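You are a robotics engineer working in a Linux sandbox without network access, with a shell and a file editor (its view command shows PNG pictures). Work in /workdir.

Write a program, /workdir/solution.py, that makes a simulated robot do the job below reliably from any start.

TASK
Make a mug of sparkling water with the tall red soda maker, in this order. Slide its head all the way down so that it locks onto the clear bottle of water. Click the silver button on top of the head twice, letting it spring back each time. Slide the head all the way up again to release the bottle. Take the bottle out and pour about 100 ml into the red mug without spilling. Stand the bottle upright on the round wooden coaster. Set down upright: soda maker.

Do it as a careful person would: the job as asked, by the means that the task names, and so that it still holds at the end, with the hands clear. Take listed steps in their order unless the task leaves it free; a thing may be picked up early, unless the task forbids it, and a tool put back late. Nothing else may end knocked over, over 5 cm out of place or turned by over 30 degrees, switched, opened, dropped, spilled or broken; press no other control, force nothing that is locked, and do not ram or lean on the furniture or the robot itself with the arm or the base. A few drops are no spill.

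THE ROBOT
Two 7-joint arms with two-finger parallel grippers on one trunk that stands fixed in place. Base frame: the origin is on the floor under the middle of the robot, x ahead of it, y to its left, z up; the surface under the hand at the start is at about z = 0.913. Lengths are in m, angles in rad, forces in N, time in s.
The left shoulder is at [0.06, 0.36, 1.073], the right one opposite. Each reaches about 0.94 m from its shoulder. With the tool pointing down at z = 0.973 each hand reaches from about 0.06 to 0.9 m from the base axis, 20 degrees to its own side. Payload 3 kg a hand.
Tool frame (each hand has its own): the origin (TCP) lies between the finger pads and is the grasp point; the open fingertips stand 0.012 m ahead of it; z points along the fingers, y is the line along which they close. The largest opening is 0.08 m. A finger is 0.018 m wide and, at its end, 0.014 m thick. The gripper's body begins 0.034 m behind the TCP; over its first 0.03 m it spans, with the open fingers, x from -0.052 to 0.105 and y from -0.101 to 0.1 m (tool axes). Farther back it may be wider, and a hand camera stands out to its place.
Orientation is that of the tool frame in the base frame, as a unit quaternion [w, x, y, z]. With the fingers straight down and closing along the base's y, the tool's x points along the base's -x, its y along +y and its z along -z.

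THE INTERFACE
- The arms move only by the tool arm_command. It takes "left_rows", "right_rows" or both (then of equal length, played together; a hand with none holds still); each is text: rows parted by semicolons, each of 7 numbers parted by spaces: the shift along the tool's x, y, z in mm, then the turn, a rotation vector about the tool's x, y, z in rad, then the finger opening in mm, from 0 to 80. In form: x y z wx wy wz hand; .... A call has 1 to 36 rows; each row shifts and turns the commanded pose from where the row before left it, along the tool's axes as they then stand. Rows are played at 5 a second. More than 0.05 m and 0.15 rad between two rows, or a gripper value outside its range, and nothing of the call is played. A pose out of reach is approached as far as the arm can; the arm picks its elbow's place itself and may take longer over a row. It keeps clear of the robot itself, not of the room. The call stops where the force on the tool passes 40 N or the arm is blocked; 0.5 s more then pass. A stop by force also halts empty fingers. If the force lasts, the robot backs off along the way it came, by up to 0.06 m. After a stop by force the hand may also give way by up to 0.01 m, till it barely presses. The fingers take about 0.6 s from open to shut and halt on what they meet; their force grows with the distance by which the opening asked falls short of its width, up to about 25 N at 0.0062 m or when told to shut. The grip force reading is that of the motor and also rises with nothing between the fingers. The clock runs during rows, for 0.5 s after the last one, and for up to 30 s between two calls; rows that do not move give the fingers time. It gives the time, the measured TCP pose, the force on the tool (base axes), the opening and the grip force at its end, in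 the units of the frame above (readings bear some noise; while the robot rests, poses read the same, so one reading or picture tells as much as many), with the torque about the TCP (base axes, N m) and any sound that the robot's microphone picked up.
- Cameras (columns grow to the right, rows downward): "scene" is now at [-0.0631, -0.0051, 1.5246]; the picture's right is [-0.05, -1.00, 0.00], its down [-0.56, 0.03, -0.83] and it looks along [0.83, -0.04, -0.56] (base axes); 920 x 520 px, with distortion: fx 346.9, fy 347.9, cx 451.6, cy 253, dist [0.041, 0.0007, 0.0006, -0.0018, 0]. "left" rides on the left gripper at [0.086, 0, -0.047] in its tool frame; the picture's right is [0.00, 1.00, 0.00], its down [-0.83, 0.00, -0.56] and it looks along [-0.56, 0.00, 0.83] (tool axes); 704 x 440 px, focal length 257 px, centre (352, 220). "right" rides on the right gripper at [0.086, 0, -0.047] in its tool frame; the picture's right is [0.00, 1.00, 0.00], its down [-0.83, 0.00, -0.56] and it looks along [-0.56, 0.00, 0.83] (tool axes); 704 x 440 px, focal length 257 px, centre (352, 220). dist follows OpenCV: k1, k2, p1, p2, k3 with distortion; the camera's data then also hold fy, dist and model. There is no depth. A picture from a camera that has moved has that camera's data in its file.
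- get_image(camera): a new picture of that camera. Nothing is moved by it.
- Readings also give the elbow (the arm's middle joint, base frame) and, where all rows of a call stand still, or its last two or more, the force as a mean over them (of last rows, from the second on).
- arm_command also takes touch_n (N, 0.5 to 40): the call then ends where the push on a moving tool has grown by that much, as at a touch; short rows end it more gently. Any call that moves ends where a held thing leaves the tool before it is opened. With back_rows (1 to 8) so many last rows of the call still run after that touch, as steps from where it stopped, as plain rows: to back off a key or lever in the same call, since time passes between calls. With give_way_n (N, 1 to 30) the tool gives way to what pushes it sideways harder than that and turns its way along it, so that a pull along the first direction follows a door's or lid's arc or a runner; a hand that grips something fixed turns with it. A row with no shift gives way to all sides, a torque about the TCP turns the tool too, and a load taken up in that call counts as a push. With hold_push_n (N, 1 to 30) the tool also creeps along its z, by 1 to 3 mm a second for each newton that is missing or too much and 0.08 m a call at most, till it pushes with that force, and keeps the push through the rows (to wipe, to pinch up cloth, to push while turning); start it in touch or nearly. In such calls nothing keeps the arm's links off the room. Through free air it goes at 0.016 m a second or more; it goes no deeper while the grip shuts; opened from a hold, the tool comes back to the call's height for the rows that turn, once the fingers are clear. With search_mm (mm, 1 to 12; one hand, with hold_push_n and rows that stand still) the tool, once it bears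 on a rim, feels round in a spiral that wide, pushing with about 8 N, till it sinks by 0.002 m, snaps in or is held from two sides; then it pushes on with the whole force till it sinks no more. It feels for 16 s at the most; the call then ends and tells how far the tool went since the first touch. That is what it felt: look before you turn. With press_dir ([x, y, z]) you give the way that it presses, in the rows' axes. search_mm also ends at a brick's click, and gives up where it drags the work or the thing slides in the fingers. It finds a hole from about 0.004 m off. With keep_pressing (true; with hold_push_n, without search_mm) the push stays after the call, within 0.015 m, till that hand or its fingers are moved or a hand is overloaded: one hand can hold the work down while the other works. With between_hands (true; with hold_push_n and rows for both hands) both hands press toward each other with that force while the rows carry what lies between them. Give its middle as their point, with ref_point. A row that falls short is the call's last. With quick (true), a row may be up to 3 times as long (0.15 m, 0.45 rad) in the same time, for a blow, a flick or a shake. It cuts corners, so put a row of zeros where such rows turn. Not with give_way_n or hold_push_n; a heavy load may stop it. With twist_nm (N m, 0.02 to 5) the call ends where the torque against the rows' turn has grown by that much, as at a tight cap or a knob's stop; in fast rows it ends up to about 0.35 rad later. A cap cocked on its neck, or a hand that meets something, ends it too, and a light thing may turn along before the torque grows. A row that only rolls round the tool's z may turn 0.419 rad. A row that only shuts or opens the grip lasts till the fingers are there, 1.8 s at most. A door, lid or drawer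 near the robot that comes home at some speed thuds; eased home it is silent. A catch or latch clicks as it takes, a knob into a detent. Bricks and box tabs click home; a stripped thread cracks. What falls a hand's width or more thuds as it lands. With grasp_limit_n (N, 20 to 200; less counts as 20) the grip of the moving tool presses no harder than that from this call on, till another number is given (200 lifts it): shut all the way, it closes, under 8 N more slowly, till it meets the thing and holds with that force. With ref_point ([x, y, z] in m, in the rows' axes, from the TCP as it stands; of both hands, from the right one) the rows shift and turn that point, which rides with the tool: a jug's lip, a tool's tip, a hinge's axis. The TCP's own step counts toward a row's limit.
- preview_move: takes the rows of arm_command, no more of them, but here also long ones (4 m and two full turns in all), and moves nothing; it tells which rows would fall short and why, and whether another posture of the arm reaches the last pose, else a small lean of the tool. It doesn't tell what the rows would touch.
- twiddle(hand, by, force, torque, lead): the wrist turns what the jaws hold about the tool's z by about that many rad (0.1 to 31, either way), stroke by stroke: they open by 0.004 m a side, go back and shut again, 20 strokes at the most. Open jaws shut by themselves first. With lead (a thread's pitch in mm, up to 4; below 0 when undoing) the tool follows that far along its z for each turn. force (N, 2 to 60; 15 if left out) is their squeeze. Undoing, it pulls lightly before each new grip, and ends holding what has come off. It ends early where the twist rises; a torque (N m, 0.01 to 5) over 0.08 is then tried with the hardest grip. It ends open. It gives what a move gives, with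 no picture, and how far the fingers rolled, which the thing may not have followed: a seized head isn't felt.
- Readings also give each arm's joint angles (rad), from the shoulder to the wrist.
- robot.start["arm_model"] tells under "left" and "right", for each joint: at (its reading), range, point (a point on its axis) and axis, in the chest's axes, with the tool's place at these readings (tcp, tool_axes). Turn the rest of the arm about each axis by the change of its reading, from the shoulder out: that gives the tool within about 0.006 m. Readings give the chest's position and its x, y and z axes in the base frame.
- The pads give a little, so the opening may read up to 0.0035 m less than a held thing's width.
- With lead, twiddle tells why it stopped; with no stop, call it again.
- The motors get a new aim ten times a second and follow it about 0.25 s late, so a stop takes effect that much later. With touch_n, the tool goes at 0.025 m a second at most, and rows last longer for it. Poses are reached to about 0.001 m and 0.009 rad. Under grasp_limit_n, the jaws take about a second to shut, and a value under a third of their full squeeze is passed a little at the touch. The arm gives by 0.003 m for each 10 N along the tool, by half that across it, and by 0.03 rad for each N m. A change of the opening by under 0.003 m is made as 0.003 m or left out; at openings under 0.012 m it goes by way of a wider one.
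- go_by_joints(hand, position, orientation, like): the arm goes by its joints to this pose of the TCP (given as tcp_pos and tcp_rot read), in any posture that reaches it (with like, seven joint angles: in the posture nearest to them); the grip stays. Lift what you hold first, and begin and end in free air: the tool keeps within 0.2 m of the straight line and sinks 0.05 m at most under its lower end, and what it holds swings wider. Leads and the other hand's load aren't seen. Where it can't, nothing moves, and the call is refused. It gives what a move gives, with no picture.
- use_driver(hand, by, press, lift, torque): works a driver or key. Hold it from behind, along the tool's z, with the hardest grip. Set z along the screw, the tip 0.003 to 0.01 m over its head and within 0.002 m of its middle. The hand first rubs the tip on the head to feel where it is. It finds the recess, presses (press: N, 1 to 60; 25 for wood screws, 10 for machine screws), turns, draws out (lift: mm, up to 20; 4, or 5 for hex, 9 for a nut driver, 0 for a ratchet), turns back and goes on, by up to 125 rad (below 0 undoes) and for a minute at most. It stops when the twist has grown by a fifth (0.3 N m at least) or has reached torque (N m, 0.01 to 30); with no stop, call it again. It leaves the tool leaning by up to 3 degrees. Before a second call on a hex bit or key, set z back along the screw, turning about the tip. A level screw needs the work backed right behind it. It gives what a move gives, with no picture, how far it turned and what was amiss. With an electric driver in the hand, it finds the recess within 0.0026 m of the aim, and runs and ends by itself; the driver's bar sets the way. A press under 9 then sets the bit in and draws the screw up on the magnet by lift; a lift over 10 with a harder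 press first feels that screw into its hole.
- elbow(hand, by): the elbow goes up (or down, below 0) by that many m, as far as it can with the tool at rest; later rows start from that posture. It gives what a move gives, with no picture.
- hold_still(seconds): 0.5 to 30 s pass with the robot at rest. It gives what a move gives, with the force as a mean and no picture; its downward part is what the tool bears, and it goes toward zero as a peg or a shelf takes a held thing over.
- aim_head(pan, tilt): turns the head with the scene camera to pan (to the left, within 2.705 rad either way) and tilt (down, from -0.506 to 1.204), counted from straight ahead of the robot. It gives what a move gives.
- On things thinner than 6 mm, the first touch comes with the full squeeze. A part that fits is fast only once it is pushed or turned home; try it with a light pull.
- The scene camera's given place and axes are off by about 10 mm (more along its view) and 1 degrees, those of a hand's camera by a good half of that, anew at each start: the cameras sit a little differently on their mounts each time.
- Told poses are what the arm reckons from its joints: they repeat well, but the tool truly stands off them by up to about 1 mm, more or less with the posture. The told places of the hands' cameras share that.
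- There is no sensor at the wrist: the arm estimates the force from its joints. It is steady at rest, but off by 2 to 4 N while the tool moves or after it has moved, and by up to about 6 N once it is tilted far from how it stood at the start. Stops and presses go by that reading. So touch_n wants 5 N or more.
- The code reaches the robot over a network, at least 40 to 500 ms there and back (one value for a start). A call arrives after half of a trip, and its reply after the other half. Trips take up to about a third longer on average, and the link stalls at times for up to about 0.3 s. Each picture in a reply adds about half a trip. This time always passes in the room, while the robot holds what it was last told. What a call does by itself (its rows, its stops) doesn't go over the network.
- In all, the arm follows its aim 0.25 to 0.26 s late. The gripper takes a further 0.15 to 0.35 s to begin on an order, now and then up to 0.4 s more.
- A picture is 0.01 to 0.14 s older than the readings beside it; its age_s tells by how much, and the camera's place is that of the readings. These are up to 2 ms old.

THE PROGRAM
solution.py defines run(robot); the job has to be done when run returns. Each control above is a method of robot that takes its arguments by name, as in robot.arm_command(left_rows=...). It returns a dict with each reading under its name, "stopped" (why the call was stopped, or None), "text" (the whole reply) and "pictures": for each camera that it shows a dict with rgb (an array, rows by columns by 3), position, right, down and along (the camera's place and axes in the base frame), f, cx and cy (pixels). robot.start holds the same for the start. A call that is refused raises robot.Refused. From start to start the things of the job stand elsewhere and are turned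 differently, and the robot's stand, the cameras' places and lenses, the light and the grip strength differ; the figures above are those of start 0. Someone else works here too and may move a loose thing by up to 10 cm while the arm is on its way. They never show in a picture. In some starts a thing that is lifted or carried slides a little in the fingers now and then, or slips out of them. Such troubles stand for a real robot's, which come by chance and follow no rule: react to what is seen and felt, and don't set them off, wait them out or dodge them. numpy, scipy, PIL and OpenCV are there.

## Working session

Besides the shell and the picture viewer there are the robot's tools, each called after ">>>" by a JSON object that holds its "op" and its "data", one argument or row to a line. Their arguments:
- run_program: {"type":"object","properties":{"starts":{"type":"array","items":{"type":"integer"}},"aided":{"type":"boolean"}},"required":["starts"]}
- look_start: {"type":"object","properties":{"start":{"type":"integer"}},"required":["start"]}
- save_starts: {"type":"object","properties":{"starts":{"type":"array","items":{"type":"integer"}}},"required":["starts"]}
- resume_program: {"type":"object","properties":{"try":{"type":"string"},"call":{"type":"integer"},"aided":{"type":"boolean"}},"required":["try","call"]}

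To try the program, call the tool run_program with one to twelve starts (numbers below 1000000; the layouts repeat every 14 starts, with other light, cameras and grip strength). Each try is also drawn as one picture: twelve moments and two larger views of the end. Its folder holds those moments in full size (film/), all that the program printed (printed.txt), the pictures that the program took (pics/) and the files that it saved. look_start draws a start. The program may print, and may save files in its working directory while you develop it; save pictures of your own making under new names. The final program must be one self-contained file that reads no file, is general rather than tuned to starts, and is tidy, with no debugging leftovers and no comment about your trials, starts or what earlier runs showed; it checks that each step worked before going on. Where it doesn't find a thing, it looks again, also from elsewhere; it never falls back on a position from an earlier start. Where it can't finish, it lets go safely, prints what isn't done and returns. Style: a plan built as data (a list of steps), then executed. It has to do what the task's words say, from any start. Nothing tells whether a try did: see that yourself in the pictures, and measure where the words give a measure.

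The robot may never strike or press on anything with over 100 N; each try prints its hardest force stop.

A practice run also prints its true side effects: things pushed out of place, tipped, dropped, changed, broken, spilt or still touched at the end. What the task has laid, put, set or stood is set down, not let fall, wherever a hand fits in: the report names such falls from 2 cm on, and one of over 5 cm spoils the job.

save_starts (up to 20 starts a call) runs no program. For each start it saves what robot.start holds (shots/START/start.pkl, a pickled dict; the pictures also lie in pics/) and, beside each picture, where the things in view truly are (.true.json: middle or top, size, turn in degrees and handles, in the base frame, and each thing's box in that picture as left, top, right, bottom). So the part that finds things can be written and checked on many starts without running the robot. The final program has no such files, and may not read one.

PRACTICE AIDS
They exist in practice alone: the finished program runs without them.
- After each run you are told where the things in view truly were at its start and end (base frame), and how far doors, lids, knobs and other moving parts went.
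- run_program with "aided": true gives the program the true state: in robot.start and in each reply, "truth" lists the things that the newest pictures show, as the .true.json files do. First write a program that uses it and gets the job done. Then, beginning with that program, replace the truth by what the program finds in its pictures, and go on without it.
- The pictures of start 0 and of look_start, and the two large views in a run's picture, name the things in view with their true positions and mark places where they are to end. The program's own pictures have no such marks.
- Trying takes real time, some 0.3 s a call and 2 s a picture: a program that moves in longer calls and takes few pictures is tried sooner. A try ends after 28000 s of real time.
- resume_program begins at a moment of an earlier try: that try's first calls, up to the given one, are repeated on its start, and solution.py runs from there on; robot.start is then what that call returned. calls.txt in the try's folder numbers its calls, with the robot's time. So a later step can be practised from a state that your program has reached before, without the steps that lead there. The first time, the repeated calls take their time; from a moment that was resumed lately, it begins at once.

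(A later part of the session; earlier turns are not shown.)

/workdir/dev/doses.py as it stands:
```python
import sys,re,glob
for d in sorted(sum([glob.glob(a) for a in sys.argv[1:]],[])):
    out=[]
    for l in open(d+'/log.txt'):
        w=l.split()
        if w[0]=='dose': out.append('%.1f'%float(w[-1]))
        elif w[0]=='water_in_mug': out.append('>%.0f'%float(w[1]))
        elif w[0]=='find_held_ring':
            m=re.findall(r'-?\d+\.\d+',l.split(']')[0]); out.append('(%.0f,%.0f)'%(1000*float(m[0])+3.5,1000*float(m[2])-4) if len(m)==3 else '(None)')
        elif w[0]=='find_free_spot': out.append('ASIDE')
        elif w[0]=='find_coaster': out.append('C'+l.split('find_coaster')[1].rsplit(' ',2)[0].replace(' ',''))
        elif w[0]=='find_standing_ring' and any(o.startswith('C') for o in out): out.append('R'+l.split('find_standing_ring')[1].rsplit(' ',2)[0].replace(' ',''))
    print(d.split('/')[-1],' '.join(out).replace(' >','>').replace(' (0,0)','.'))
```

>>> {"op": "run_program", "data": {
  "starts": [3,8,9],
  "aided": true
}}

```text
start 3: the program ran to its end; ended at 192 s after 115 calls; force stops 0; side effects: none; picture: runs/032_start3/film.png
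truly, at the start (base frame, m): soda maker head middle [0.786, 0.23, 1.266], slid to 0.0 (shut 0.0, open 0.083); soda maker button middle [0.78, 0.23, 1.297], slid to -0.0 (shut 0.0, open 0.004); soda maker bottle middle [0.78, 0.23, 1.043], turned -90.0 degrees; mug middle [0.392, 0.078, 0.961], turned 169.0 degrees; coaster middle [0.431, 0.328, 0.916], turned 172.0 degrees; mug middle [0.529, -0.393, 0.961], turned -130.0 degrees; coffee bean jar middle [0.62, -0.26, 0.973], turned -90.0 degrees; sponge middle [0.67, -0.4, 0.929]; coffee mill crank middle [0.81, -0.148, 1.038], turned to -0.0 degrees (shut 0.0, open 360.0); ground coffee glass middle [0.76, -0.23, 0.951], turned -90.0 degrees; teaspoon middle [0.558, -0.17, 0.918], turned -82.0 degrees; coffee mill hopper middle [0.81, -0.02, 1.171], turned -90.0 degrees
truly, at the end (base frame, m): soda maker head middle [0.786, 0.23, 1.266], slid to 0.0 (shut 0.0, open 0.083); soda maker button middle [0.78, 0.23, 1.297], slid to -0.0 (shut 0.0, open 0.004); soda maker bottle middle [0.431, 0.326, 1.029], turned -36.0 degrees; mug middle [0.392, 0.078, 0.961], turned 169.0 degrees; coaster middle [0.431, 0.328, 0.916], turned 172.0 degrees; citrus press lever middle [0.822, 0.46, 1.316], turned to -75.0 degrees (shut -75.0, open 0.0); press glass middle [0.56, 0.36, 0.956], turned -90.0 degrees
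truly, parts that move: soda maker head slides from 0 (shut) to 83 (open) mm: 0 at the start, 0 to 83 on the way, 0 at the end; soda maker button slides from 0 (shut) to 4 (open) mm: -0 at the start, -0 to 3.7 on the way, -0 at the end; coffee mill crank turns from 0 (shut) to 360 (open) degrees: -0 at the start, -0 to -0 on the way, -0 at the end; citrus press lever turns from -75 (shut) to 0 (open) degrees: -75 at the start, -75 to -75 on the way, -75 at the end
The mug holds about 96 ml.
Trouble with "stand the bottle on the coaster": the coaster is not where it should be.
Done.

start 8: the program ran to its end; ended at 265 s after 144 calls; force stops 0; side effects: none; picture: runs/032_start8/film.png
truly, at the start (base frame, m): soda maker head middle [0.786, 0.03, 1.266], slid to 0.0 (shut 0.0, open 0.083); soda maker button middle [0.78, 0.03, 1.297], slid to -0.0 (shut 0.0, open 0.004); soda maker bottle middle [0.78, 0.03, 1.043], turned -90.0 degrees; mug middle [0.261, -0.131, 0.961], turned -75.0 degrees; coaster middle [0.301, 0.347, 0.916], turned 151.0 degrees; coffee mill hopper middle [0.81, -0.22, 1.171], turned -90.0 degrees; coffee mill crank middle [0.81, -0.348, 1.038], turned to -0.0 degrees (shut 0.0, open 360.0); coffee bean jar middle [0.62, -0.46, 0.973], turned -90.0 degrees; grounds cup middle [0.57, -0.25, 0.938], turned -90.0 degrees; teaspoon middle [0.558, -0.37, 0.918], turned -82.0 degrees; ground coffee glass middle [0.76, -0.43, 0.951], turned -90.0 degrees; mug middle [0.529, -0.593, 0.961], turned -130.0 degrees; water pitcher middle [0.564, -0.087, 0.998], turned -110.0 degrees; coffee mill middle [0.83, -0.227, 1.029], turned -90.0 degrees
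truly, at the end (base frame, m): soda maker head middle [0.786, 0.03, 1.266], slid to 0.0 (shut 0.0, open 0.083); soda maker button middle [0.78, 0.03, 1.297], slid to -0.0 (shut 0.0, open 0.004); soda maker bottle middle [0.3, 0.345, 1.029], turned 10.0 degrees; mug middle [0.261, -0.131, 0.961], turned -75.0 degrees; coaster middle [0.301, 0.347, 0.916], turned 151.0 degrees; citrus press lever middle [0.822, 0.26, 1.316], turned to -75.0 degrees (shut -75.0, open 0.0)
truly, parts that move: soda maker head slides from 0 (shut) to 83 (open) mm: 0 at the start, 0 to 83 on the way, 0 at the end; soda maker button slides from 0 (shut) to 4 (open) mm: -0 at the start, -0 to 3.6 on the way, -0 at the end; coffee mill crank turns from 0 (shut) to 360 (open) degrees: -0 at the start, -0 to -0 on the way, -0 at the end; citrus press lever turns from -75 (shut) to 0 (open) degrees: -75 at the start, -75 to -75 on the way, -75 at the end; waffle iron switch turns from 0 (shut) to 38 (open) degrees: 0 at the start, 0 to 0 on the way, 0 at the end
Trouble with "pour about 100 ml into the mug": the mug is not where it should be.
Trouble with "pour about 100 ml into the mug": the bottle has slid in the fingers.
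The mug holds about 96 ml.
Done.

start 9: the program ran to its end; ended at 180 s after 120 calls; force stops 0; side effects: none; picture: runs/032_start9/film.png
truly, at the start (base frame, m): soda maker head middle [0.786, -0.17, 1.266], slid to 0.0 (shut 0.0, open 0.083); soda maker button middle [0.78, -0.17, 1.297], slid to -0.0 (shut 0.0, open 0.004); soda maker bottle middle [0.78, -0.17, 1.043], turned -90.0 degrees; mug middle [0.423, -0.115, 0.961], turned 158.0 degrees; coaster middle [0.283, 0.101, 0.916], turned 97.0 degrees; batter jug middle [0.541, 0.443, 0.973], turned -120.0 degrees; waffle iron lid middle [0.768, 0.36, 0.995], turned to -0.0 degrees (shut 0.0, open 100.0); waffle iron switch middle [0.634, 0.339, 0.935], turned to 0.0 degrees (shut 0.0, open 38.0); citrus press lever middle [0.822, 0.06, 1.316], turned to -75.0 degrees (shut -75.0, open 0.0); lemon half middle [0.54, 0.25, 0.931], turned -90.0 degrees; water filter tap middle [0.774, 0.63, 1.094], turned to -0.0 degrees (shut 0.0, open 38.0); waffle iron middle [0.772, 0.36, 0.945], turned -90.0 degrees; water glass middle [0.57, 0.6, 0.963], turned -90.0 degrees; orange half middle [0.56, 0.16, 0.931], turned -90.0 degrees; filter tank middle [0.883, 0.63, 1.158], turned -90.0 degrees
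truly, at the end (base frame, m): soda maker head middle [0.786, -0.17, 1.266], slid to 0.0 (shut 0.0, open 0.083); soda maker button middle [0.78, -0.17, 1.297], slid to -0.0 (shut 0.0, open 0.004); soda maker bottle middle [0.426, 0.04, 1.023], turned -64.0 degrees; mug middle [0.423, -0.115, 0.961], turned 158.0 degrees; coaster middle [0.283, 0.101, 0.916], turned 97.0 degrees
truly, parts that move: soda maker head slides from 0 (shut) to 83 (open) mm: 0 at the start, 0 to 83 on the way, 0 at the end; soda maker button slides from 0 (shut) to 4 (open) mm: -0 at the start, -0 to 4 on the way, -0 at the end; waffle iron lid turns from 0 (shut) to 100 (open) degrees: -0 at the start, -0 to -0 on the way, -0 at the end; waffle iron switch turns from 0 (shut) to 38 (open) degrees: 0 at the start, 0 to 0 on the way, 0 at the end; citrus press lever turns from -75 (shut) to 0 (open) degrees: -75 at the start, -75 to -75 on the way, -75 at the end; water filter tap turns from 0 (shut) to 38 (open) degrees: -0 at the start, -0 to -0 on the way, -0 at the end; coffee mill crank turns from 0 (shut) to 360 (open) degrees: -0 at the start, -0 to -0 on the way, -0 at the end
Trouble with "pour about 100 ml into the mug": the bottle has slid in the fingers.
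Trouble with "pour about 100 ml into the mug": test failure.
Trouble with "pour about 100 ml into the mug": the bottle has slid in the fingers.
Not done: pour about 100 ml into the mug; stand the bottle on the coaster; take the hand away and see that the soda maker stands upright.
```

```bash
cd /workdir; wc -l src/main.py solution.py; cat dev/build.sh; cd runs; ls | tail -20; python ../dev/doses.py '032*'
```

```text
 1081 src/main.py
 1121 solution.py
 2202 total
#!/bin/sh
cd /workdir; if [ "$1" = clean ]; then cp src/main.py solution.py; else cat src/main.py src/tail.py $1 > solution.py; fi; python -c "import ast;ast.parse(open('solution.py').read())"; wc -l solution.py
028_start18
028_start22
028_start26
029_start15
029_start17
030_start14
030_start15
030_start16
030_start18
030_start22
030_start26
031_start14
031_start17
031_start19
031_start22
031_start26
031_start27
032_start3
032_start8
032_start9
032_start3 (0,0).. (-1,0) (1,-1) 80.0>0 (1,-1) 82.0>0 (-1,-1) 84.0>22 (-1,-1) 86.0>83 (0,-1) 85.7>96 (1,-1) CNone. C[0.4308,0.3254,0.919] R[0.4313,0.3259,1.1243] C[0.4313,0.3272,0.919]
032_start8 (-1,1).. (3,-1) (-13,0) ASIDE (-1,0) (-1,0). (2,-1) (1,-1) 80.0>0 (1,-1) 82.0>0 (1,-1) 84.0>15 (1,-1) 86.0>78 (1,-1) 86.0>96 (-1,0) C[0.3009,0.3478,0.919] R[0.299,0.3449,1.1243] C[0.3005,0.3483,0.919]
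032_start9 (-1,0) (-1,0) (-12,0) ASIDE.. (-1,0) (-2,-1). 80.0>0 (1,-1) 82.0>0 (1,-1) 84.0>28 (-8,1) ASIDE
```

```bash
cd /workdir; sed -n 1,420p src/main.py
```

```text
"""Make a mug of sparkling water with the soda maker.

The left hand does the work. The scene camera finds things roughly; the hand camera, calibrated on
its own fingers, finds them exactly, watches the bottle in the grip and reads the level in the mug.
Lengths are in metres and angles in degrees.
"""
import copy
from collections import namedtuple
from functools import cached_property

import cv2
import numpy as np
from scipy.optimize import least_squares
from scipy.spatial.transform import Rotation

X, Y, UP = UPRIGHT = np.eye(3)
TABLE = 0.913

# The robot.
SHOULDER = np.array([0.06, 0.36, 1.073])
WRIST_LENGTH = 0.207
FINGER_HALF_WIDTH = 0.009
OPEN, SHUT = 80, 0
CAMERA_PLACE = np.array([0.0863, 0.0, -0.0473])
CAMERA_AXES = np.array([[0, 1, 0], [-0.8269, 0, -0.5623], [-0.5623, 0, 0.8269]]).T
FINGER_EDGES = np.array([                       # of the shut left finger in the tool frame
    [[11.47, -7.95, -4.50], [11.37, -8.00, 7.51]],
    [[11.30, -13.04, 7.52], [11.25, -13.12, -4.76]],
    [[11.51, -14.87, -7.20], [12.77, -23.02, -21.53]],
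    [[12.86, -23.59, -23.21], [12.85, -23.61, -29.03]],
    [[-4.49, -6.67, -6.39], [9.35, -6.67, -6.40]],
    [[-6.88, -11.92, -15.60], [-6.22, -7.20, -7.33]],
    [[9.83, -8.59, 10.21], [9.50, -12.09, 10.50]]]) / 1000

# The soda maker; its parts are measured from the top of the button with the head up.
BUTTON_TOP = TABLE + 0.388
BUTTON_RADIUS, BUTTON_WALL = 0.018, 0.0066
HEAD_TRAVEL = 0.083
HANDLE_REACH, HANDLE_DROP, HANDLE_RADIUS = 0.072, 0.033, 0.005
SEAT, BASE_REACH = TABLE + 0.020, 0.064          # the top and the front edge of its base
CROWDED = 0.32                  # this near to it, only the strip straight out from its front is free

# The bottle: ten-sided, with a metal ring round its neck.
RING_HEIGHT, RING_RADIUS, RING_WIRE = 0.2053, 0.0265, 0.0015
LIP_ABOVE_RING, NECK_RADIUS, BODY_RADIUS = 0.0147, 0.025, 0.039
FLAT_YAW, SLOPE = 18, 28
LEAST_GAP, FLATS_GAP, CORNERS_GAP = 0.046, 0.0507, 0.0526       # openings with the neck in the fingers
GRIP = np.array([-0.0035, 0.0, 0.004])          # the ring's middle in the tool frame
OVER_TABLE, OVER_MUG, OVER_ALL = TABLE + 0.238, TABLE + 0.335, TABLE + 0.415    # heights of the carrying hand

# The mug and the coaster.
MUG_RIM, MUG_RADIUS, MUG_DEPTH = TABLE + 0.095, 0.038, 0.089
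MUG_BERTH = 0.15                                # the bottle passes the mug and its handle at this distance
COASTER_TOP, COASTER_RADIUS = TABLE + 0.006, 0.048

# Pouring.
WANTED_ML, ENOUGH_ML = 100, 90
FIRST_TILT, LAST_TILT, TILT_STEP, REST_TILT = 80, 94, 2.0, 5.0
ML_PER_DEGREE = 33
POUR_LEAN = 12


class Failure(Exception):
    """A step did not work."""


class Lost(Failure):
    """The mug or the coaster has to be looked for again."""


class Slid(Failure):
    """The bottle has to be gripped anew."""


# ---------------------------------------------------------------- geometry

def turn(axis, degrees):
    return Rotation.from_rotvec(np.radians(degrees) * np.asarray(axis, float)).as_matrix()


def tool(yaw, pitch=0.0):
    """Orientation with the fingers pointing along yaw, pitch below level, and the camera on top."""
    return turn(UP, yaw) @ turn(Y, pitch) @ np.column_stack([UP, -Y, X])


def at_height(point, z):
    return np.array([point[0], point[1], z])


def apart(a, b):
    """Horizontal distance."""
    return np.linalg.norm((a - b)[..., :2], axis=-1)


def bearing(point, origin=SHOULDER):
    return np.degrees(np.arctan2(point[1] - origin[1], point[0] - origin[0]))


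def heading(point, least=27):
    """A yaw for a level hand at this point that keeps the wrist 0.38 m or more from the shoulder."""
    far = apart(point, SHOULDER)
    cosine = (far ** 2 + WRIST_LENGTH ** 2 - 0.38 ** 2) / (2 * far * WRIST_LENGTH)
    return bearing(point) + max(np.degrees(np.arccos(np.clip(cosine, -1, 1))), least)


def grid(*spans):
    """All points whose coordinates are each a number or run through a (first, last, step) span."""
    ticks = [np.arange(s[0], s[1] + 1e-9, s[2]) if isinstance(s, tuple) else [s] for s in spans]
    return np.stack(np.meshgrid(*ticks, indexing='ij'), -1).reshape(-1, len(spans))


def around(point, reach, step):
    return point + grid((-reach, reach, step), (-reach, reach, step), 0.0)


def arc(radius, middle, half, count):
    angle = np.radians(middle + np.linspace(-half, half, count))
    return radius * np.stack([np.cos(angle), np.sin(angle), np.zeros(count)], -1)


def circle(radius, count, z=0.0):
    return arc(radius, 0, 180, count + 1)[1:] + z * UP


def disc(radius, z=0.0):
    return np.concatenate([circle(radius, 12, z), circle(radius / 2, 6, z)])


def strokes(path):
    """The short straight pieces of a path."""
    return np.stack([path[:-1], path[1:]], 1)


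# ---------------------------------------------------------------- pictures

def ramp(value, low, high):
    return np.clip((value - low) / (high - low), 0, 1)


class View:
    """A picture with the camera that took it; error is the camera's shift and turn on its mount."""

    def __init__(self, picture, error=np.zeros(6)):
        self.told = np.array(picture['position']), np.column_stack([picture[k] for k in ('right', 'down', 'along')])
        self.focal = np.array([picture['f'], picture.get('fy', picture['f'])])
        self.centre = np.array([picture['cx'], picture['cy']]) - 0.5
        self.dist = picture.get('dist')
        self.rgb = np.asarray(picture['rgb'], np.float32)
        self.mount(error)

    def mount(self, error):
        place, axes = self.told
        self.origin = place + axes @ error[:3]
        self.axes = axes @ Rotation.from_rotvec(error[3:]).as_matrix()
        return self

    @cached_property
    def tool_pose(self):
        """Where the tool stood, for a picture of the hand camera."""
        orientation = self.told[1] @ CAMERA_AXES.T
        return self.told[0] - orientation @ CAMERA_PLACE, orientation

    def project(self, points):
        local = (points - self.origin) @ self.axes
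        depth = np.maximum(local[..., 2], 1e-3)
        x, y = local[..., 0] / depth, local[..., 1] / depth
        if self.dist is not None:
            k1, k2, p1, p2, k3 = self.dist
            r2 = np.minimum(x * x + y * y, 4.0)
            gain = 1 + r2 * (k1 + r2 * (k2 + r2 * k3))
            x, y = (x * gain + 2 * p1 * x * y + p2 * (r2 + 2 * x * x),
                    y * gain + 2 * p2 * x * y + p1 * (r2 + 2 * y * y))
        return np.stack([x, y], -1) * self.focal + self.centre

    @cached_property
    def log(self):
        return np.log(cv2.GaussianBlur(self.rgb, (0, 0), 0.7) + 6)

    @cached_property
    def colours(self):
        """For each colour that matters, how well each pixel fits it, from 0 to 1."""
        r, g, b = self.log.transpose(2, 0, 1)
        warm, yellow = r - g, g - b
        red = ramp(warm, 0.28, 0.48) * ramp(0.62 * warm - yellow, -0.07, 0.07)
        tan = ramp(warm, 0.06, 0.16) * ramp(warm, 0.55, 0.42) * ramp(yellow, 0.14, 0.26) * ramp(yellow, 0.85, 0.7)
        cream = ramp(warm, -0.15, -0.05) * ramp(warm, 0.42, 0.3) * ramp(yellow, 0.04, 0.14) * ramp(yellow, 0.8, 0.6)
        silver = ramp(np.hypot(warm, yellow), 0.4, 0.22) * ramp(g, 3.8, 4.4)
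        return {'red': red, 'not red': 1 - red, 'tan': tan, 'not tan': 1 - tan, 'cream': cream,
                'red or cream': np.maximum(red, cream), 'silver': silver}

    @cached_property
    def grain(self):
        """For each pixel, the way across the edge that it lies on, as a vector of twice that angle."""
        down, right = np.gradient(self.log, axis=(0, 1))
        moments = np.stack([right ** 2 - down ** 2, 2 * right * down, right ** 2 + down ** 2], -1).mean(2)
        moments = cv2.GaussianBlur(moments, (0, 0), 1.2)
        return moments[..., :2] / (moments[..., 2:] + 0.0005)


def sample(field, pixels, outside=np.nan):
    """Values of a picture-sized array at a table of pixels."""
    pixels = np.clip(pixels, -9, 9999).astype(np.float32)
    return np.concatenate([cv2.remap(field, pixels[i:i + 30000], None, cv2.INTER_LINEAR, borderValue=(outside,) * 3)
                           for i in range(0, len(pixels), 30000)])


def match(view, pattern, put):
    """How well a pattern of coloured points fits, for each of the ways in which put lays it out."""
    return np.prod([sample(view.colours[name], view.project(put(points)), 0.0).mean(1)
                    for name, points in pattern], 0)


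def search(view, pattern, places, least):
    """The place at which the pattern fits best, or None where it fits nowhere."""
    score = match(view, pattern, lambda points: places[:, None] + points)
    if score.max() < least:
        return None
    return places[(score >= 0.95 * score.max()) & (apart(places, places[score.argmax()]) < 0.03)].mean(0)


def across(view, outline):
    """Unit directions in the picture from the left to the right of each stroke."""
    ends = view.project(outline)
    along = ends[:, 1] - ends[:, 0]
    return along[:, ::-1] * [-1, 1] / (np.linalg.norm(along, axis=1, keepdims=True) + 1e-9)


def traces(view, outline, places):
    """How well the picture's edges run along an outline, for each of the places at which it is laid."""
    x, y = across(view, outline + places.mean(0)).T
    grain = sample(view.grain, view.project(places[:, None] + outline.mean(1)), 0.0)
    return (grain * np.stack([x * x - y * y, 2 * x * y], -1)).sum(-1).mean(1)


def find_edges(view, outline, field, reach):
    """Where the field falls most steeply across each stroke: the pixels, the directions, the falls."""
    middle, normal = view.project(outline.mean(1)), across(view, outline)
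    shifts = np.arange(-reach - 1.0, reach + 1.1, 0.5)
    lines = middle[:, None] + shifts[:, None] * normal[:, None]
    along = normal[:, None, ::-1] * [1, -1]
    profile = np.mean([sample(field, lines + side * along) for side in (-1, 0, 1)], 0)
    fall = np.nan_to_num(profile[:, :-3] - profile[:, 3:])
    best = fall[:, 1:-1].argmax(1) + 1
    before, peak, after = (fall[np.arange(len(fall)), best + k] for k in (-1, 0, 1))
    fine = np.clip(0.5 * (after - before) / np.maximum(2 * peak - before - after, 1e-6), -0.5, 0.5)
    return middle + (shifts[best] + 0.75 + 0.5 * fine)[:, None] * normal, normal, peak


def fit(model, fields, guess, spread, reaches, least):
    """Adjust the parameters until the (view, outline) pairs of the model lie on edges of the fields.

    Returns the parameters and the share of the strokes that lie on an edge.
    """
    guess, spread = np.array(guess, float), np.array(spread, float)

    def misfit(x):
        return np.concatenate([((view.project(outline.mean(1)) - pixels) * normal).sum(1)[fall > least]
                               for (view, outline), (pixels, normal, fall) in zip(model(x), edges)])

    best = guess
    for reach in reaches:
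        edges = [find_edges(*sight, field, reach) for sight, field in zip(model(best), fields)]
        best = least_squares(lambda x: np.concatenate([misfit(x), (x - guess) / spread]), best, loss='cauchy',
                             f_scale=max(0.5, reach / 4), x_scale=spread, max_nfev=12).x
    return best, np.sum(np.abs(misfit(best)) < 1.2) / sum(len(fall) for _, _, fall in edges)


# ---------------------------------------------------------------- finding things

HEAD = [('silver', disc(0.012)), ('red', circle(0.027, 16, -0.007))]
MAKER = HEAD + [('red', grid(0.05, (-0.025, 0.025, 0.01), (-0.27, -0.09, 0.03))),
                ('not red', grid(0.05, (-0.06, 0.06, 0.12), (-0.27, 0.0, 0.03))),
                ('not red', grid(0.0, (-0.02, 0.02, 0.02), (-0.39, -0.35, 0.01)))]
MUG = [('cream', disc(0.028)), ('red', circle(0.040, 24)), ('red or cream', disc(0.02, -0.08)),
       ('not red', circle(0.062, 20))]
COASTER = [('tan', disc(0.040)), ('tan', circle(0.041, 20)), ('not tan', circle(0.057, 20))]

# For the scene camera: a pattern, the places to try and the least score.
IN_SCENE = {'soda maker': (MAKER, grid((0.5, 1.1, 0.008), (-0.6, 0.6, 0.005), BUTTON_TOP), 0.25),
            'mug': (MUG, grid((0.15, 0.65, 0.005), (-0.6, 0.6, 0.005), MUG_RIM), 0.2),
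            'coaster': (COASTER, grid((0.15, 0.65, 0.005), (-0.6, 0.6, 0.005), COASTER_TOP), 0.75)}
HEAD_AIMS = [(0.0, 0.65), (0.35, 0.8), (-0.35, 0.8), (0.0, 0.45)]


def finger_outline(view, gap):
    position, orientation = view.tool_pose
    left = np.concatenate([strokes(np.linspace(a, b, 1 + max(2, round(np.linalg.norm(b - a) / 0.002))))
                           for a, b in FINGER_EDGES]) - gap / 2 * Y
    return position + np.concatenate([left, left[:, ::-1] * [1, -1, 1]]) @ orientation.T


def camera_error(views, gaps):
    """How the hand camera sits on its mount, from where it sees the white fingers, or None."""
    outlines = [finger_outline(view, gap) for view, gap in zip(views, gaps)]
    fields = [np.sqrt(view.rgb.min(2)) for view in views]
    shifts = grid((-0.0195, 0.0195, 0.0015), (-0.0195, 0.0195, 0.0015), (-0.024, 0.024, 0.002))
    score = 0
    for view, outline, field in zip(views, outlines, fields):
        pixels, step = view.project(outline.mean(1) - (shifts @ view.axes.T)[:, None]), 3 * across(view, outline)
        score += np.clip(np.nan_to_num(sample(field, pixels - step) - sample(field, pixels + step)), -2, 3).sum(1)
    error, share = fit(lambda x: [(copy.copy(view).mount(x), outline) for view, outline in zip(views, outlines)],
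                       fields, [*shifts[score.argmax()], 0, 0, 0], [0.01] * 3 + [0.003] * 3, (5, 3, 2), 0.6)
    return error if share > 0.5 else None


def pale_on_red(view):
    return 1.45 * view.rgb[..., 1] - view.rgb[..., 0]


def find_button(view, near, reach):
    """The middle of the button's top, within reach of near and at its height, or None."""
    rough = search(view, HEAD, around(near, reach, 0.002), 0.4)
    if rough is None:
        return None
    away = bearing(rough, view.origin)
    outline = np.concatenate([strokes(arc(BUTTON_RADIUS, away, 85, 20)),
                              strokes(arc(BUTTON_RADIUS, away + 180, 85, 20) - BUTTON_WALL * UP)])
    top, share = fit(lambda x: [(view, outline + x)], [pale_on_red(view)], rough, [0.01, 0.01, 1e-5], (7, 4, 2.5), 4)
    return top if share > 0.5 else None


def find_facing(view, button):
    """The direction from the head's bright U-shaped handle to the button, or None."""
    yaws = np.arange(-60, 60.1, 0.5)
    turns = np.array([turn(UP, -yaw) for yaw in yaws])

    def brightness(wider):
        bar = grid(-HANDLE_REACH - wider, (-0.016, 0.016, 0.002), -HANDLE_DROP)
        leg = grid((-0.066, -0.046, 0.002), 0.0245 + wider, -HANDLE_DROP)
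        handle = np.concatenate([bar, leg, leg * [1, -1, 1]])
        return sample(view.log.min(2), view.project(button + handle @ turns), 0.0).mean(1)

    score = brightness(0) - (brightness(0.0075) + brightness(-0.0075)) / 2
    return yaws[score >= 0.85 * score.max()].mean() if score.max() > 0.55 else None


def follow_mug(view, near):
    """The middle of the mug's rim, if it is within a few millimetres of near, or None."""
    outline = strokes(arc(MUG_RADIUS, 0, 180, 61))
    rim, share = fit(lambda x: [(view, outline + x)], [pale_on_red(view)], near, [0.01, 0.01, 0.002], (12, 6, 2.5), 4)
    return rim if share > 0.4 and abs(rim[2] - MUG_RIM) < 0.005 else None


def find_mug(view, near):
    """The middle of the mug's rim, or None."""
    rough = search(view, MUG, around(at_height(near, MUG_RIM), 0.14, 0.0025), 0.12)
    return None if rough is None else follow_mug(view, rough)


def water_in_mug(view, rim):
    """Millilitres in the mug, from where grey water meets the cream wall on the far side."""
    depths = np.arange(0.006, MUG_DEPTH + 0.006, 0.0005)
    wall = rim + arc(MUG_RADIUS, bearing(rim, view.origin), 55, 45) - depths[:, None, None] * UP
    yellow = sample(view.log, view.project(wall)) @ [0.5, 0.5, -1.0]
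    profile = np.median(yellow[:, np.isfinite(yellow).all(0)], axis=1)
    step = np.convolve(profile, np.repeat([-1 / 6, 1 / 6], 6), 'valid')
    if not step.max() > 0.06:
        return 0.0
    depth = depths[step.argmax() + 5] + 0.00025
    return max(0.0, 1e6 * np.pi * MUG_RADIUS ** 2 * (MUG_DEPTH - depth))


def find_coaster(view, near, side):
    """The middle of the coaster from its far edge (side 0) or its near edge (side 180), or None."""
    middle = bearing(near, view.origin) + side
    pattern = [('tan', arc(COASTER_RADIUS - 0.004, middle, 65, 24)),
               ('not tan', arc(COASTER_RADIUS + (0.011 if side else 0.005), middle, 65, 24))]
    rough = search(view, pattern, around(at_height(near, COASTER_TOP), 0.046, 0.002), 0.4)
    if rough is None:
        return None
    outline = strokes(arc(COASTER_RADIUS, middle, 80, 33) + (TABLE - COASTER_TOP if side else 0) * UP)
    field = view.rgb[..., 0] - view.rgb[..., 2]
    top, share = fit(lambda x: [(view, outline + x)], [field], rough, [0.01, 0.01, 1e-4], (5, 2.5), 4)
    return top if share > 0.45 else None


def find_free_spot(view, near, mug, coaster):
    """A bare piece of table before the robot, as close to near as the mug and the coaster allow."""
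    places = grid((0.28, 0.42, 0.01), (-0.3, 0.25, 0.01), TABLE)
    shade = sample(view.log, view.project(places[:, None] + np.concatenate([disc(0.075), disc(0.055)])))
    covered = np.mean(~(np.abs(shade - np.nanmedian(shade, axis=(0, 1))).max(2) < 0.55), 1)
    tight = np.maximum(MUG_BERTH + 0.01 - apart(places, mug), 0) + np.maximum(0.12 - apart(places, coaster), 0)
    return places[np.argmin(covered + 20 * tight + 5 * apart(places, near) ** 2)]


def find_bottle(view, stances):
    """Roughly, the neck ring and the axes of the bottle, from its ring, water and foot, or None.

    A stance is a place for the bottle's foot and the axes that the bottle has there.
    """
    best, found = 0.65, None
    for place, axes in stances:
        away, places = bearing(place, view.origin), around(place, 0.014, 0.002)
        ring = (strokes(arc(RING_RADIUS, 0, 180, 41)) + RING_HEIGHT * UP) @ axes.T
        foot = (strokes(arc(BODY_RADIUS, away + 180, 70, 13)) + 0.004 * UP) @ axes.T
        water = strokes(arc(BODY_RADIUS - 0.001, away, 100, 17))
        levels = [traces(view, water + level * axes @ UP, places) for level in np.arange(0.055, 0.105, 0.005)]
        score = (traces(view, ring, places) + np.max(levels, 0) + traces(view, foot, places)) / 3
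        if score.max() > best:
            best, found = score.max(), (places[score.argmax()] + RING_HEIGHT * axes @ UP, axes)
    return found


def ring_scores(view, places, axes):
    """How much the picture looks like the neck ring, with these axes, at each of the places."""
    middle = places.mean(0)
    spokes = circle(RING_RADIUS, 90) @ axes.T
    line = middle + spokes
    wire = np.cross(np.roll(line, -1, 0) - np.roll(line, 1, 0), line - view.origin)
    wire *= RING_WIRE / np.linalg.norm(wire, axis=1, keepdims=True)
    pixels, step = view.project(places[:, None] + spokes), view.project(line + wire) - view.project(line)
    out_a, in_a, in_b, out_b = (sample(view.log, pixels + k * step) for k in (-1.4, -0.6, 0.6, 1.4))

    def differ(a, b):
        return np.minimum(np.linalg.norm(a - b, axis=-1), 0.5)

    def darker(a, b):
        return np.clip(b.max(-1) - a.max(-1), -0.1, 0.2)

    score = (darker(in_a, out_a) + darker(in_b, out_b) + np.sqrt(differ(in_a, out_a) * differ(in_b, out_b))
```

```bash
cd /workdir; sed -n 420,780p src/main.py
```

```text
    score = (darker(in_a, out_a) + darker(in_b, out_b) + np.sqrt(differ(in_a, out_a) * differ(in_b, out_b))
             - 0.5 * differ(in_a, in_b))
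    weight = np.where(spokes @ (view.origin - middle) > 0, 2.0, 1.0) * np.isfinite(score)
    return (np.nan_to_num(score) * weight).sum(1) / (weight.sum(1) + 3)


def find_standing_ring(view, near, axes):
    """The middle of the neck ring of the bottle between the open fingers, at the height of near, or None."""
    places = around(near, 0.022, 0.001)
    score = ring_scores(view, places, axes)
    return places[score.argmax()] if score.max() > 0.3 else None


def find_held_ring(view, last, slope):
    """The middle of the neck ring in the tool frame, or None; where the picture leaves a doubt, near to last."""
    position, orientation = view.tool_pose
    holds = GRIP + grid((-0.018, 0.003, 0.001), 0.0, (-0.014, 0.014, 0.001))
    score = np.max([ring_scores(view, position + holds @ orientation.T,
                                orientation @ turn(Y, pitch) @ turn(UP, sag) @ tool(0, slope).T)
                    for pitch in (-3, 0, 3, 6) for sag in (-5, 0)], 0)
    score -= 4 * np.linalg.norm(holds - last, axis=1)
    return holds[score.argmax()] if score.max() > 0.2 else None


# ---------------------------------------------------------------- the robot

class Hand:
    """One arm, moved to absolute poses; aim is the pose that it was last sent to."""

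    def __init__(self, robot, side):
        self.robot, self.side, self.reply, self.opening = robot, side, robot.start, OPEN
        self.aim = self.pose

    @property
    def pose(self):
        w, x, y, z = self.reply[self.side + '_tcp_rot']
        return np.array(self.reply[self.side + '_tcp_pos']), Rotation.from_quat([x, y, z, w]).as_matrix()

    @property
    def gap(self):
        return self.reply[self.side + '_finger_gap']

    @property
    def empty(self):
        return self.gap < LEAST_GAP or 'left the tool' in self.reply['text']

    @property
    def squeezes(self):
        return not self.empty and self.reply[self.side + '_gripper_force'] > 8

    def play(self, poses, **options):
        """One row to each of the poses. Tells whether the arm was stopped on the way."""
        rows = []
        for position, orientation in poses:
            shift = self.aim[1].T @ (position - self.aim[0]) * 1000
            spin = Rotation.from_matrix(self.aim[1].T @ orientation).as_rotvec()
            rows.append(' '.join('%.5f' % value for value in (*shift, *spin, self.opening)))
            self.aim = position, orientation
        for first in range(0, len(rows), 36):
            self.reply = self.robot.arm_command(**{self.side + '_rows': '; '.join(rows[first:first + 36])}, **options)
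            if self.reply['stopped']:
                break
        if self.reply['stopped'] or 'out of reach' in self.reply['text']:
            self.aim = self.pose
        return bool(self.reply['stopped'])

    def line(self, position, orientation, step, spin):
        start, posture = self.aim
        whole = Rotation.from_matrix(posture.T @ orientation).as_rotvec(degrees=True)
        count = max(1, int(np.ceil(max(np.linalg.norm(position - start) / step, np.linalg.norm(whole) / spin))))
        return [(start + (position - start) * k, posture @ turn(whole, k)) for k in np.arange(1, count + 1) / count]

    def follow(self, poses, slack=0.008):
        """Go through the poses in free air."""
        if self.play(poses):
            raise Failure('the arm was stopped: %s' % self.reply['stopped'])
        if np.linalg.norm(self.pose[0] - poses[-1][0]) > slack:
            raise Failure('a pose is out of reach')

    def move(self, position, orientation=None, step=0.03, spin=7.0, slack=0.008):
        orientation = self.aim[1] if orientation is None else orientation
        self.follow(self.line(np.array(position, float), orientation, step, spin), slack)

    def shift(self, by, **how):
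        self.move(self.aim[0] + by, **how)

    def touch(self, height, force, step):
        """Go straight up or down to this height until the push grows by force. Tells whether it did."""
        return self.play(self.line(at_height(self.aim[0], height), self.aim[1], step, 7.0), touch_n=force)

    def grip(self, opening):
        self.opening = opening
        self.play([self.aim])


class Job:
    """The robot and what it knows so far."""

    def __init__(self, robot):
        self.robot, self.hand = robot, Hand(robot, 'left')
        self.error = None               # of the hand camera on its mount
        self.scene = None               # the scene camera's last view of the table
        self.button = None              # the middle of the button's top, wherever the head is
        self.facing = 0.0               # from the front of the soda maker to its back
        self.clicks = 0
        self.ring = None                # the neck ring of the standing bottle
        self.lean = UPRIGHT             # the axes of the standing bottle
        self.hold = None                # the neck ring in the tool frame while the bottle is held
        self.slope = 0                  # the pitch at which the hand takes the upright bottle
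        self.regrips = 0
        self.mug = self.coaster = None
        self.poured = 0.0

    def look(self):
        picture = self.robot.get_image(camera='left')['pictures']['left']
        return View(picture) if self.error is None else View(picture, self.error)

    def look_from_head(self, pan, tilt):
        self.robot.aim_head(pan=pan, tilt=tilt)
        return View(self.robot.get_image(camera='scene')['pictures']['scene'])

    def look_around(self, *names):
        """Rough places of things, from the scene camera."""
        found = {}
        for aim in HEAD_AIMS:
            view = self.look_from_head(*aim)
            if aim == HEAD_AIMS[0]:
                self.scene = view
            for name in names:
                place = found[name] if name in found else search(view, *IN_SCENE[name])
                if place is not None:
                    found[name] = place
            if len(found) == len(names):
                return [found[name] for name in names]
        raise Failure('the %s is not to be seen' % ' or the '.join(name for name in names if name not in found))

    def by_button(self, front, up):
        """The point so far in front of the button's top and so far above it."""
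        return self.button - front * turn(UP, self.facing) @ X + up * UP

    @property
    def side(self):
        """Which way the hand is turned from the soda maker's facing, so that the wrist is within its range."""
        return -1 if self.facing - FLAT_YAW - bearing(self.button) > 15.5 else 1

    @property
    def grip(self):
        """Where the ring belongs in the tool frame; sloping fingers hold higher, clear of the bottle's shoulder."""
        return GRIP - FINGER_HALF_WIDTH * np.sin(np.radians(self.slope)) * X

    def at_maker(self, pitch=0.0):
        """An orientation square to two flats of the bottle's neck."""
        return tool(self.facing + self.side * FLAT_YAW, pitch)


def stand_aside(job):
    """Take the left hand to where it hides nothing from the scene camera."""
    job.hand.move([0.45, 0.36, 1.42], step=0.04, slack=0.05)
    job.hand.move([0.50, 0.36, 1.38], tool(45, 10), slack=0.05)


def clear_view(job):
    right = Hand(job.robot, 'right')
    right.move(at_height(right.aim[0] / 2 + [0.15, -0.25, 0], 1.47), step=0.04, slack=0.1)
    right.move([0.25, -0.62, 1.42], step=0.04, slack=0.1)
    stand_aside(job)


# ---------------------------------------------------------------- working the soda maker

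def calibrate(job):
    views, gaps = [], []
    for opening in (OPEN, SHUT):
        job.hand.grip(opening)
        job.hand.play([job.hand.aim])
        views.append(job.look())
        gaps.append(job.hand.gap)
    job.error = camera_error(views, gaps)


def sight_maker(job, within):
    """Look at the head from close by: it has to be within this distance of where it is expected."""
    job.hand.opening = SHUT
    job.hand.move(job.by_button(0.125, 0.034), job.at_maker(20))
    view = job.look()
    button = find_button(view, job.button, 0.03)
    if button is None or apart(button, job.button) > within:
        raise Failure('the head is not where it should be')
    job.button = button
    return view


def find_maker(job):
    """Find the head from afar, whether it is up or down, then take its exact place and facing."""
    if job.button is None:
        job.button, = job.look_around('soda maker')
    for front, up in ((0.28, 0.10), (0.33, 0.12), (0.25, 0.15)):
        job.hand.move(at_height(job.by_button(front, 0), BUTTON_TOP + up), job.at_maker(), step=0.04, slack=0.1)
        if job.error is None:
            calibrate(job)
        if job.error is None:
            continue
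        view = job.look()
        for height in sorted((BUTTON_TOP, BUTTON_TOP - HEAD_TRAVEL), key=lambda z: abs(z - job.button[2])):
            button = find_button(view, at_height(job.button, height), 0.18)
            if button is not None:
                job.button = button
                facing = find_facing(sight_maker(job, 0.03), job.button)
                if facing is None:
                    raise Failure('the handle of the head is not to be seen')
                job.facing = facing
                return
    job.button = None
    stand_aside(job)
    raise Failure('the hand camera does not see the soda maker')


def slide_head(job, way):
    """From beside the handle's bar, push it up (way 1) or down (way -1) to the end of its travel."""
    hand = job.hand
    top = BUTTON_TOP - (HEAD_TRAVEL if way < 0 else 0)
    end = top - HANDLE_DROP - way * (HANDLE_RADIUS + FINGER_HALF_WIDTH)
    for force in (14, 18, 24):
        hand.touch(end + way * 0.025, force, 0.01)
        short = way * (end - hand.pose[0][2])
        if short < 0.003:
            break
    hand.move(hand.pose[0] - way * 0.02 * UP, step=0.01)
    if not -0.008 < short < 0.003:
        raise Failure('the head sticks' if short > 0 else 'the fingers missed the handle')
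    job.button = at_height(job.button, top)


def lower_head(job):
    job.hand.move(job.by_button(HANDLE_REACH, 0.0), job.at_maker())
    slide_head(job, -1)
    job.hand.move(job.by_button(HANDLE_REACH + 0.01, 0.034))
    sight_maker(job, 0.004)


def click_twice(job):
    hand, orientation = job.hand, job.at_maker(22)
    force = 8
    while job.clicks < 2:
        above = at_height(job.button - 0.005 * orientation[:, 2], job.button[2] + 0.032)
        hand.move(above, orientation)
        hand.shift(-0.012 * UP, step=0.005)
        hand.touch(job.button[2] + 0.003, force, 0.0015)
        if 'click' in hand.reply['text']:
            job.clicks += 1
        else:
            force += 5
        hand.move(above, step=0.008)
        sight_maker(job, 0.003)
        if force > 20:
            raise Failure('the button does not click')


def raise_head(job):
    job.hand.move(job.by_button(0.12, 0.0), job.at_maker())
    job.hand.move(job.by_button(0.12, -0.058))
    job.hand.move(job.by_button(HANDLE_REACH, -0.058), step=0.015)
    slide_head(job, 1)
    job.hand.move(at_height(job.by_button(0.125, 0), job.hand.aim[0][2]))
    sight_maker(job, 0.004)


# ---------------------------------------------------------------- handling the bottle

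def held_ring(job):
    position, orientation = job.hand.aim
    return position + orientation @ job.hold


def check_hold(job, view, slack):
    """See and feel how the bottle sits in the fingers. Tells whether it is within slack of where it should."""
    hold = find_held_ring(view, job.hold, job.slope)
    if hold is None:
        return False
    job.hold = hold
    down, _, forward = (job.grip - hold) * [1, 1, -1]
    return down < slack and abs(forward) < slack + 0.002 and job.hand.squeezes


def watch_grip(job, view, slack=0.007):
    """Ask for a new grip if the bottle has slid; after several, allow for the slide and go on."""
    if not check_hold(job, view, slack) and (job.regrips < 4 or job.hand.empty):
        raise Slid('the bottle has slid in the fingers')


def notice_slip(job):
    """If the fingers come to rest with nothing between them, the bottle is somewhere below."""
    if job.hold is not None and not job.hand.squeezes:
        job.hand.play([job.hand.aim] * 5)
        if job.hand.empty:
            job.ring, job.hold = at_height(held_ring(job), SEAT + RING_HEIGHT), None


def on_base(job, place):
    return apart(place, job.button) < BASE_REACH + 0.015


def approach(job):
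    """Yaw and pitch of the hand for taking the standing bottle; a sloping hand keeps the wrist above other things."""
    far = apart(job.ring, job.button)
    yaw = job.facing + job.side * FLAT_YAW if far < 0.2 else heading(job.ring)
    return yaw, 0 if on_base(job, job.ring) or far > CROWDED else SLOPE


def stances(job):
    """The ways in which the bottle may stand around where it is expected, or lean on the edge of the base."""
    for place in around(job.ring, 0.12, 0.03):
        yield at_height(place, SEAT if on_base(job, place) else TABLE), UPRIGHT
        if apart(place, job.coaster) < 0.06:
            yield at_height(place, COASTER_TOP), UPRIGHT
    for lean, askew in grid((17, 25, 2), (-20, 20, 10)):
        sine, cosine = np.sin(np.radians(lean)), np.cos(np.radians(lean))
        foot = job.by_button(BASE_REACH + ((SEAT - TABLE) / sine - BODY_RADIUS) * cosine, 0)
        yield at_height(foot, TABLE + BODY_RADIUS * sine), turn(turn(UP, job.facing + askew) @ Y, -lean)


def sight_bottle(job):
    """Look at the standing bottle from a hand's length away, until it is seen straight ahead."""
    for higher in (0, 0, 0.04, 0):
        orientation, expected = tool(*approach(job)), job.ring
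        job.hand.move(expected - orientation @ (GRIP + 0.10 * UP) + higher * UP, orientation, step=0.02, slack=0.04)
        view = job.look()
        found = find_bottle(view, stances(job))
        if found is not None:
            job.ring, job.lean = found
            if apart(job.ring, expected) < 0.012:
                return view
    raise Failure('the bottle is not to be seen standing')


def grasp(job, orientation, way):
    """Shut the fingers on the bottle's neck, turning the bottle that way until they meet two of its flats."""
    hand, grip = job.hand, job.grip
    hand.move(job.ring - orientation @ (grip + 0.015 * UP), orientation, step=0.02)
    for _ in range(8):
        view = job.look()
        ring = find_standing_ring(view, job.ring, job.lean)
        if ring is None:
            raise Failure('the bottle is not where it should be')
        job.ring = ring
        hand.shift(ring - orientation @ grip - view.tool_pose[0], step=0.006)
        hand.grip(SHUT)
        if hand.empty:
            break
        if hand.gap < FLATS_GAP:
            return
        off_flats = FLAT_YAW - np.degrees(np.arccos(min(hand.gap / CORNERS_GAP, 1)))
        turned = turn(job.lean @ UP, way * np.clip(off_flats, 3, 12)) @ orientation
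        hand.shift((orientation - turned) @ grip, orientation=turned, spin=3.0)
        hand.grip(OPEN)
        hand.move(ring - orientation @ (grip + 0.015 * UP), orientation)
    hand.grip(OPEN)
    raise Failure('the fingers get no firm hold of the bottle')


def lift(job):
```

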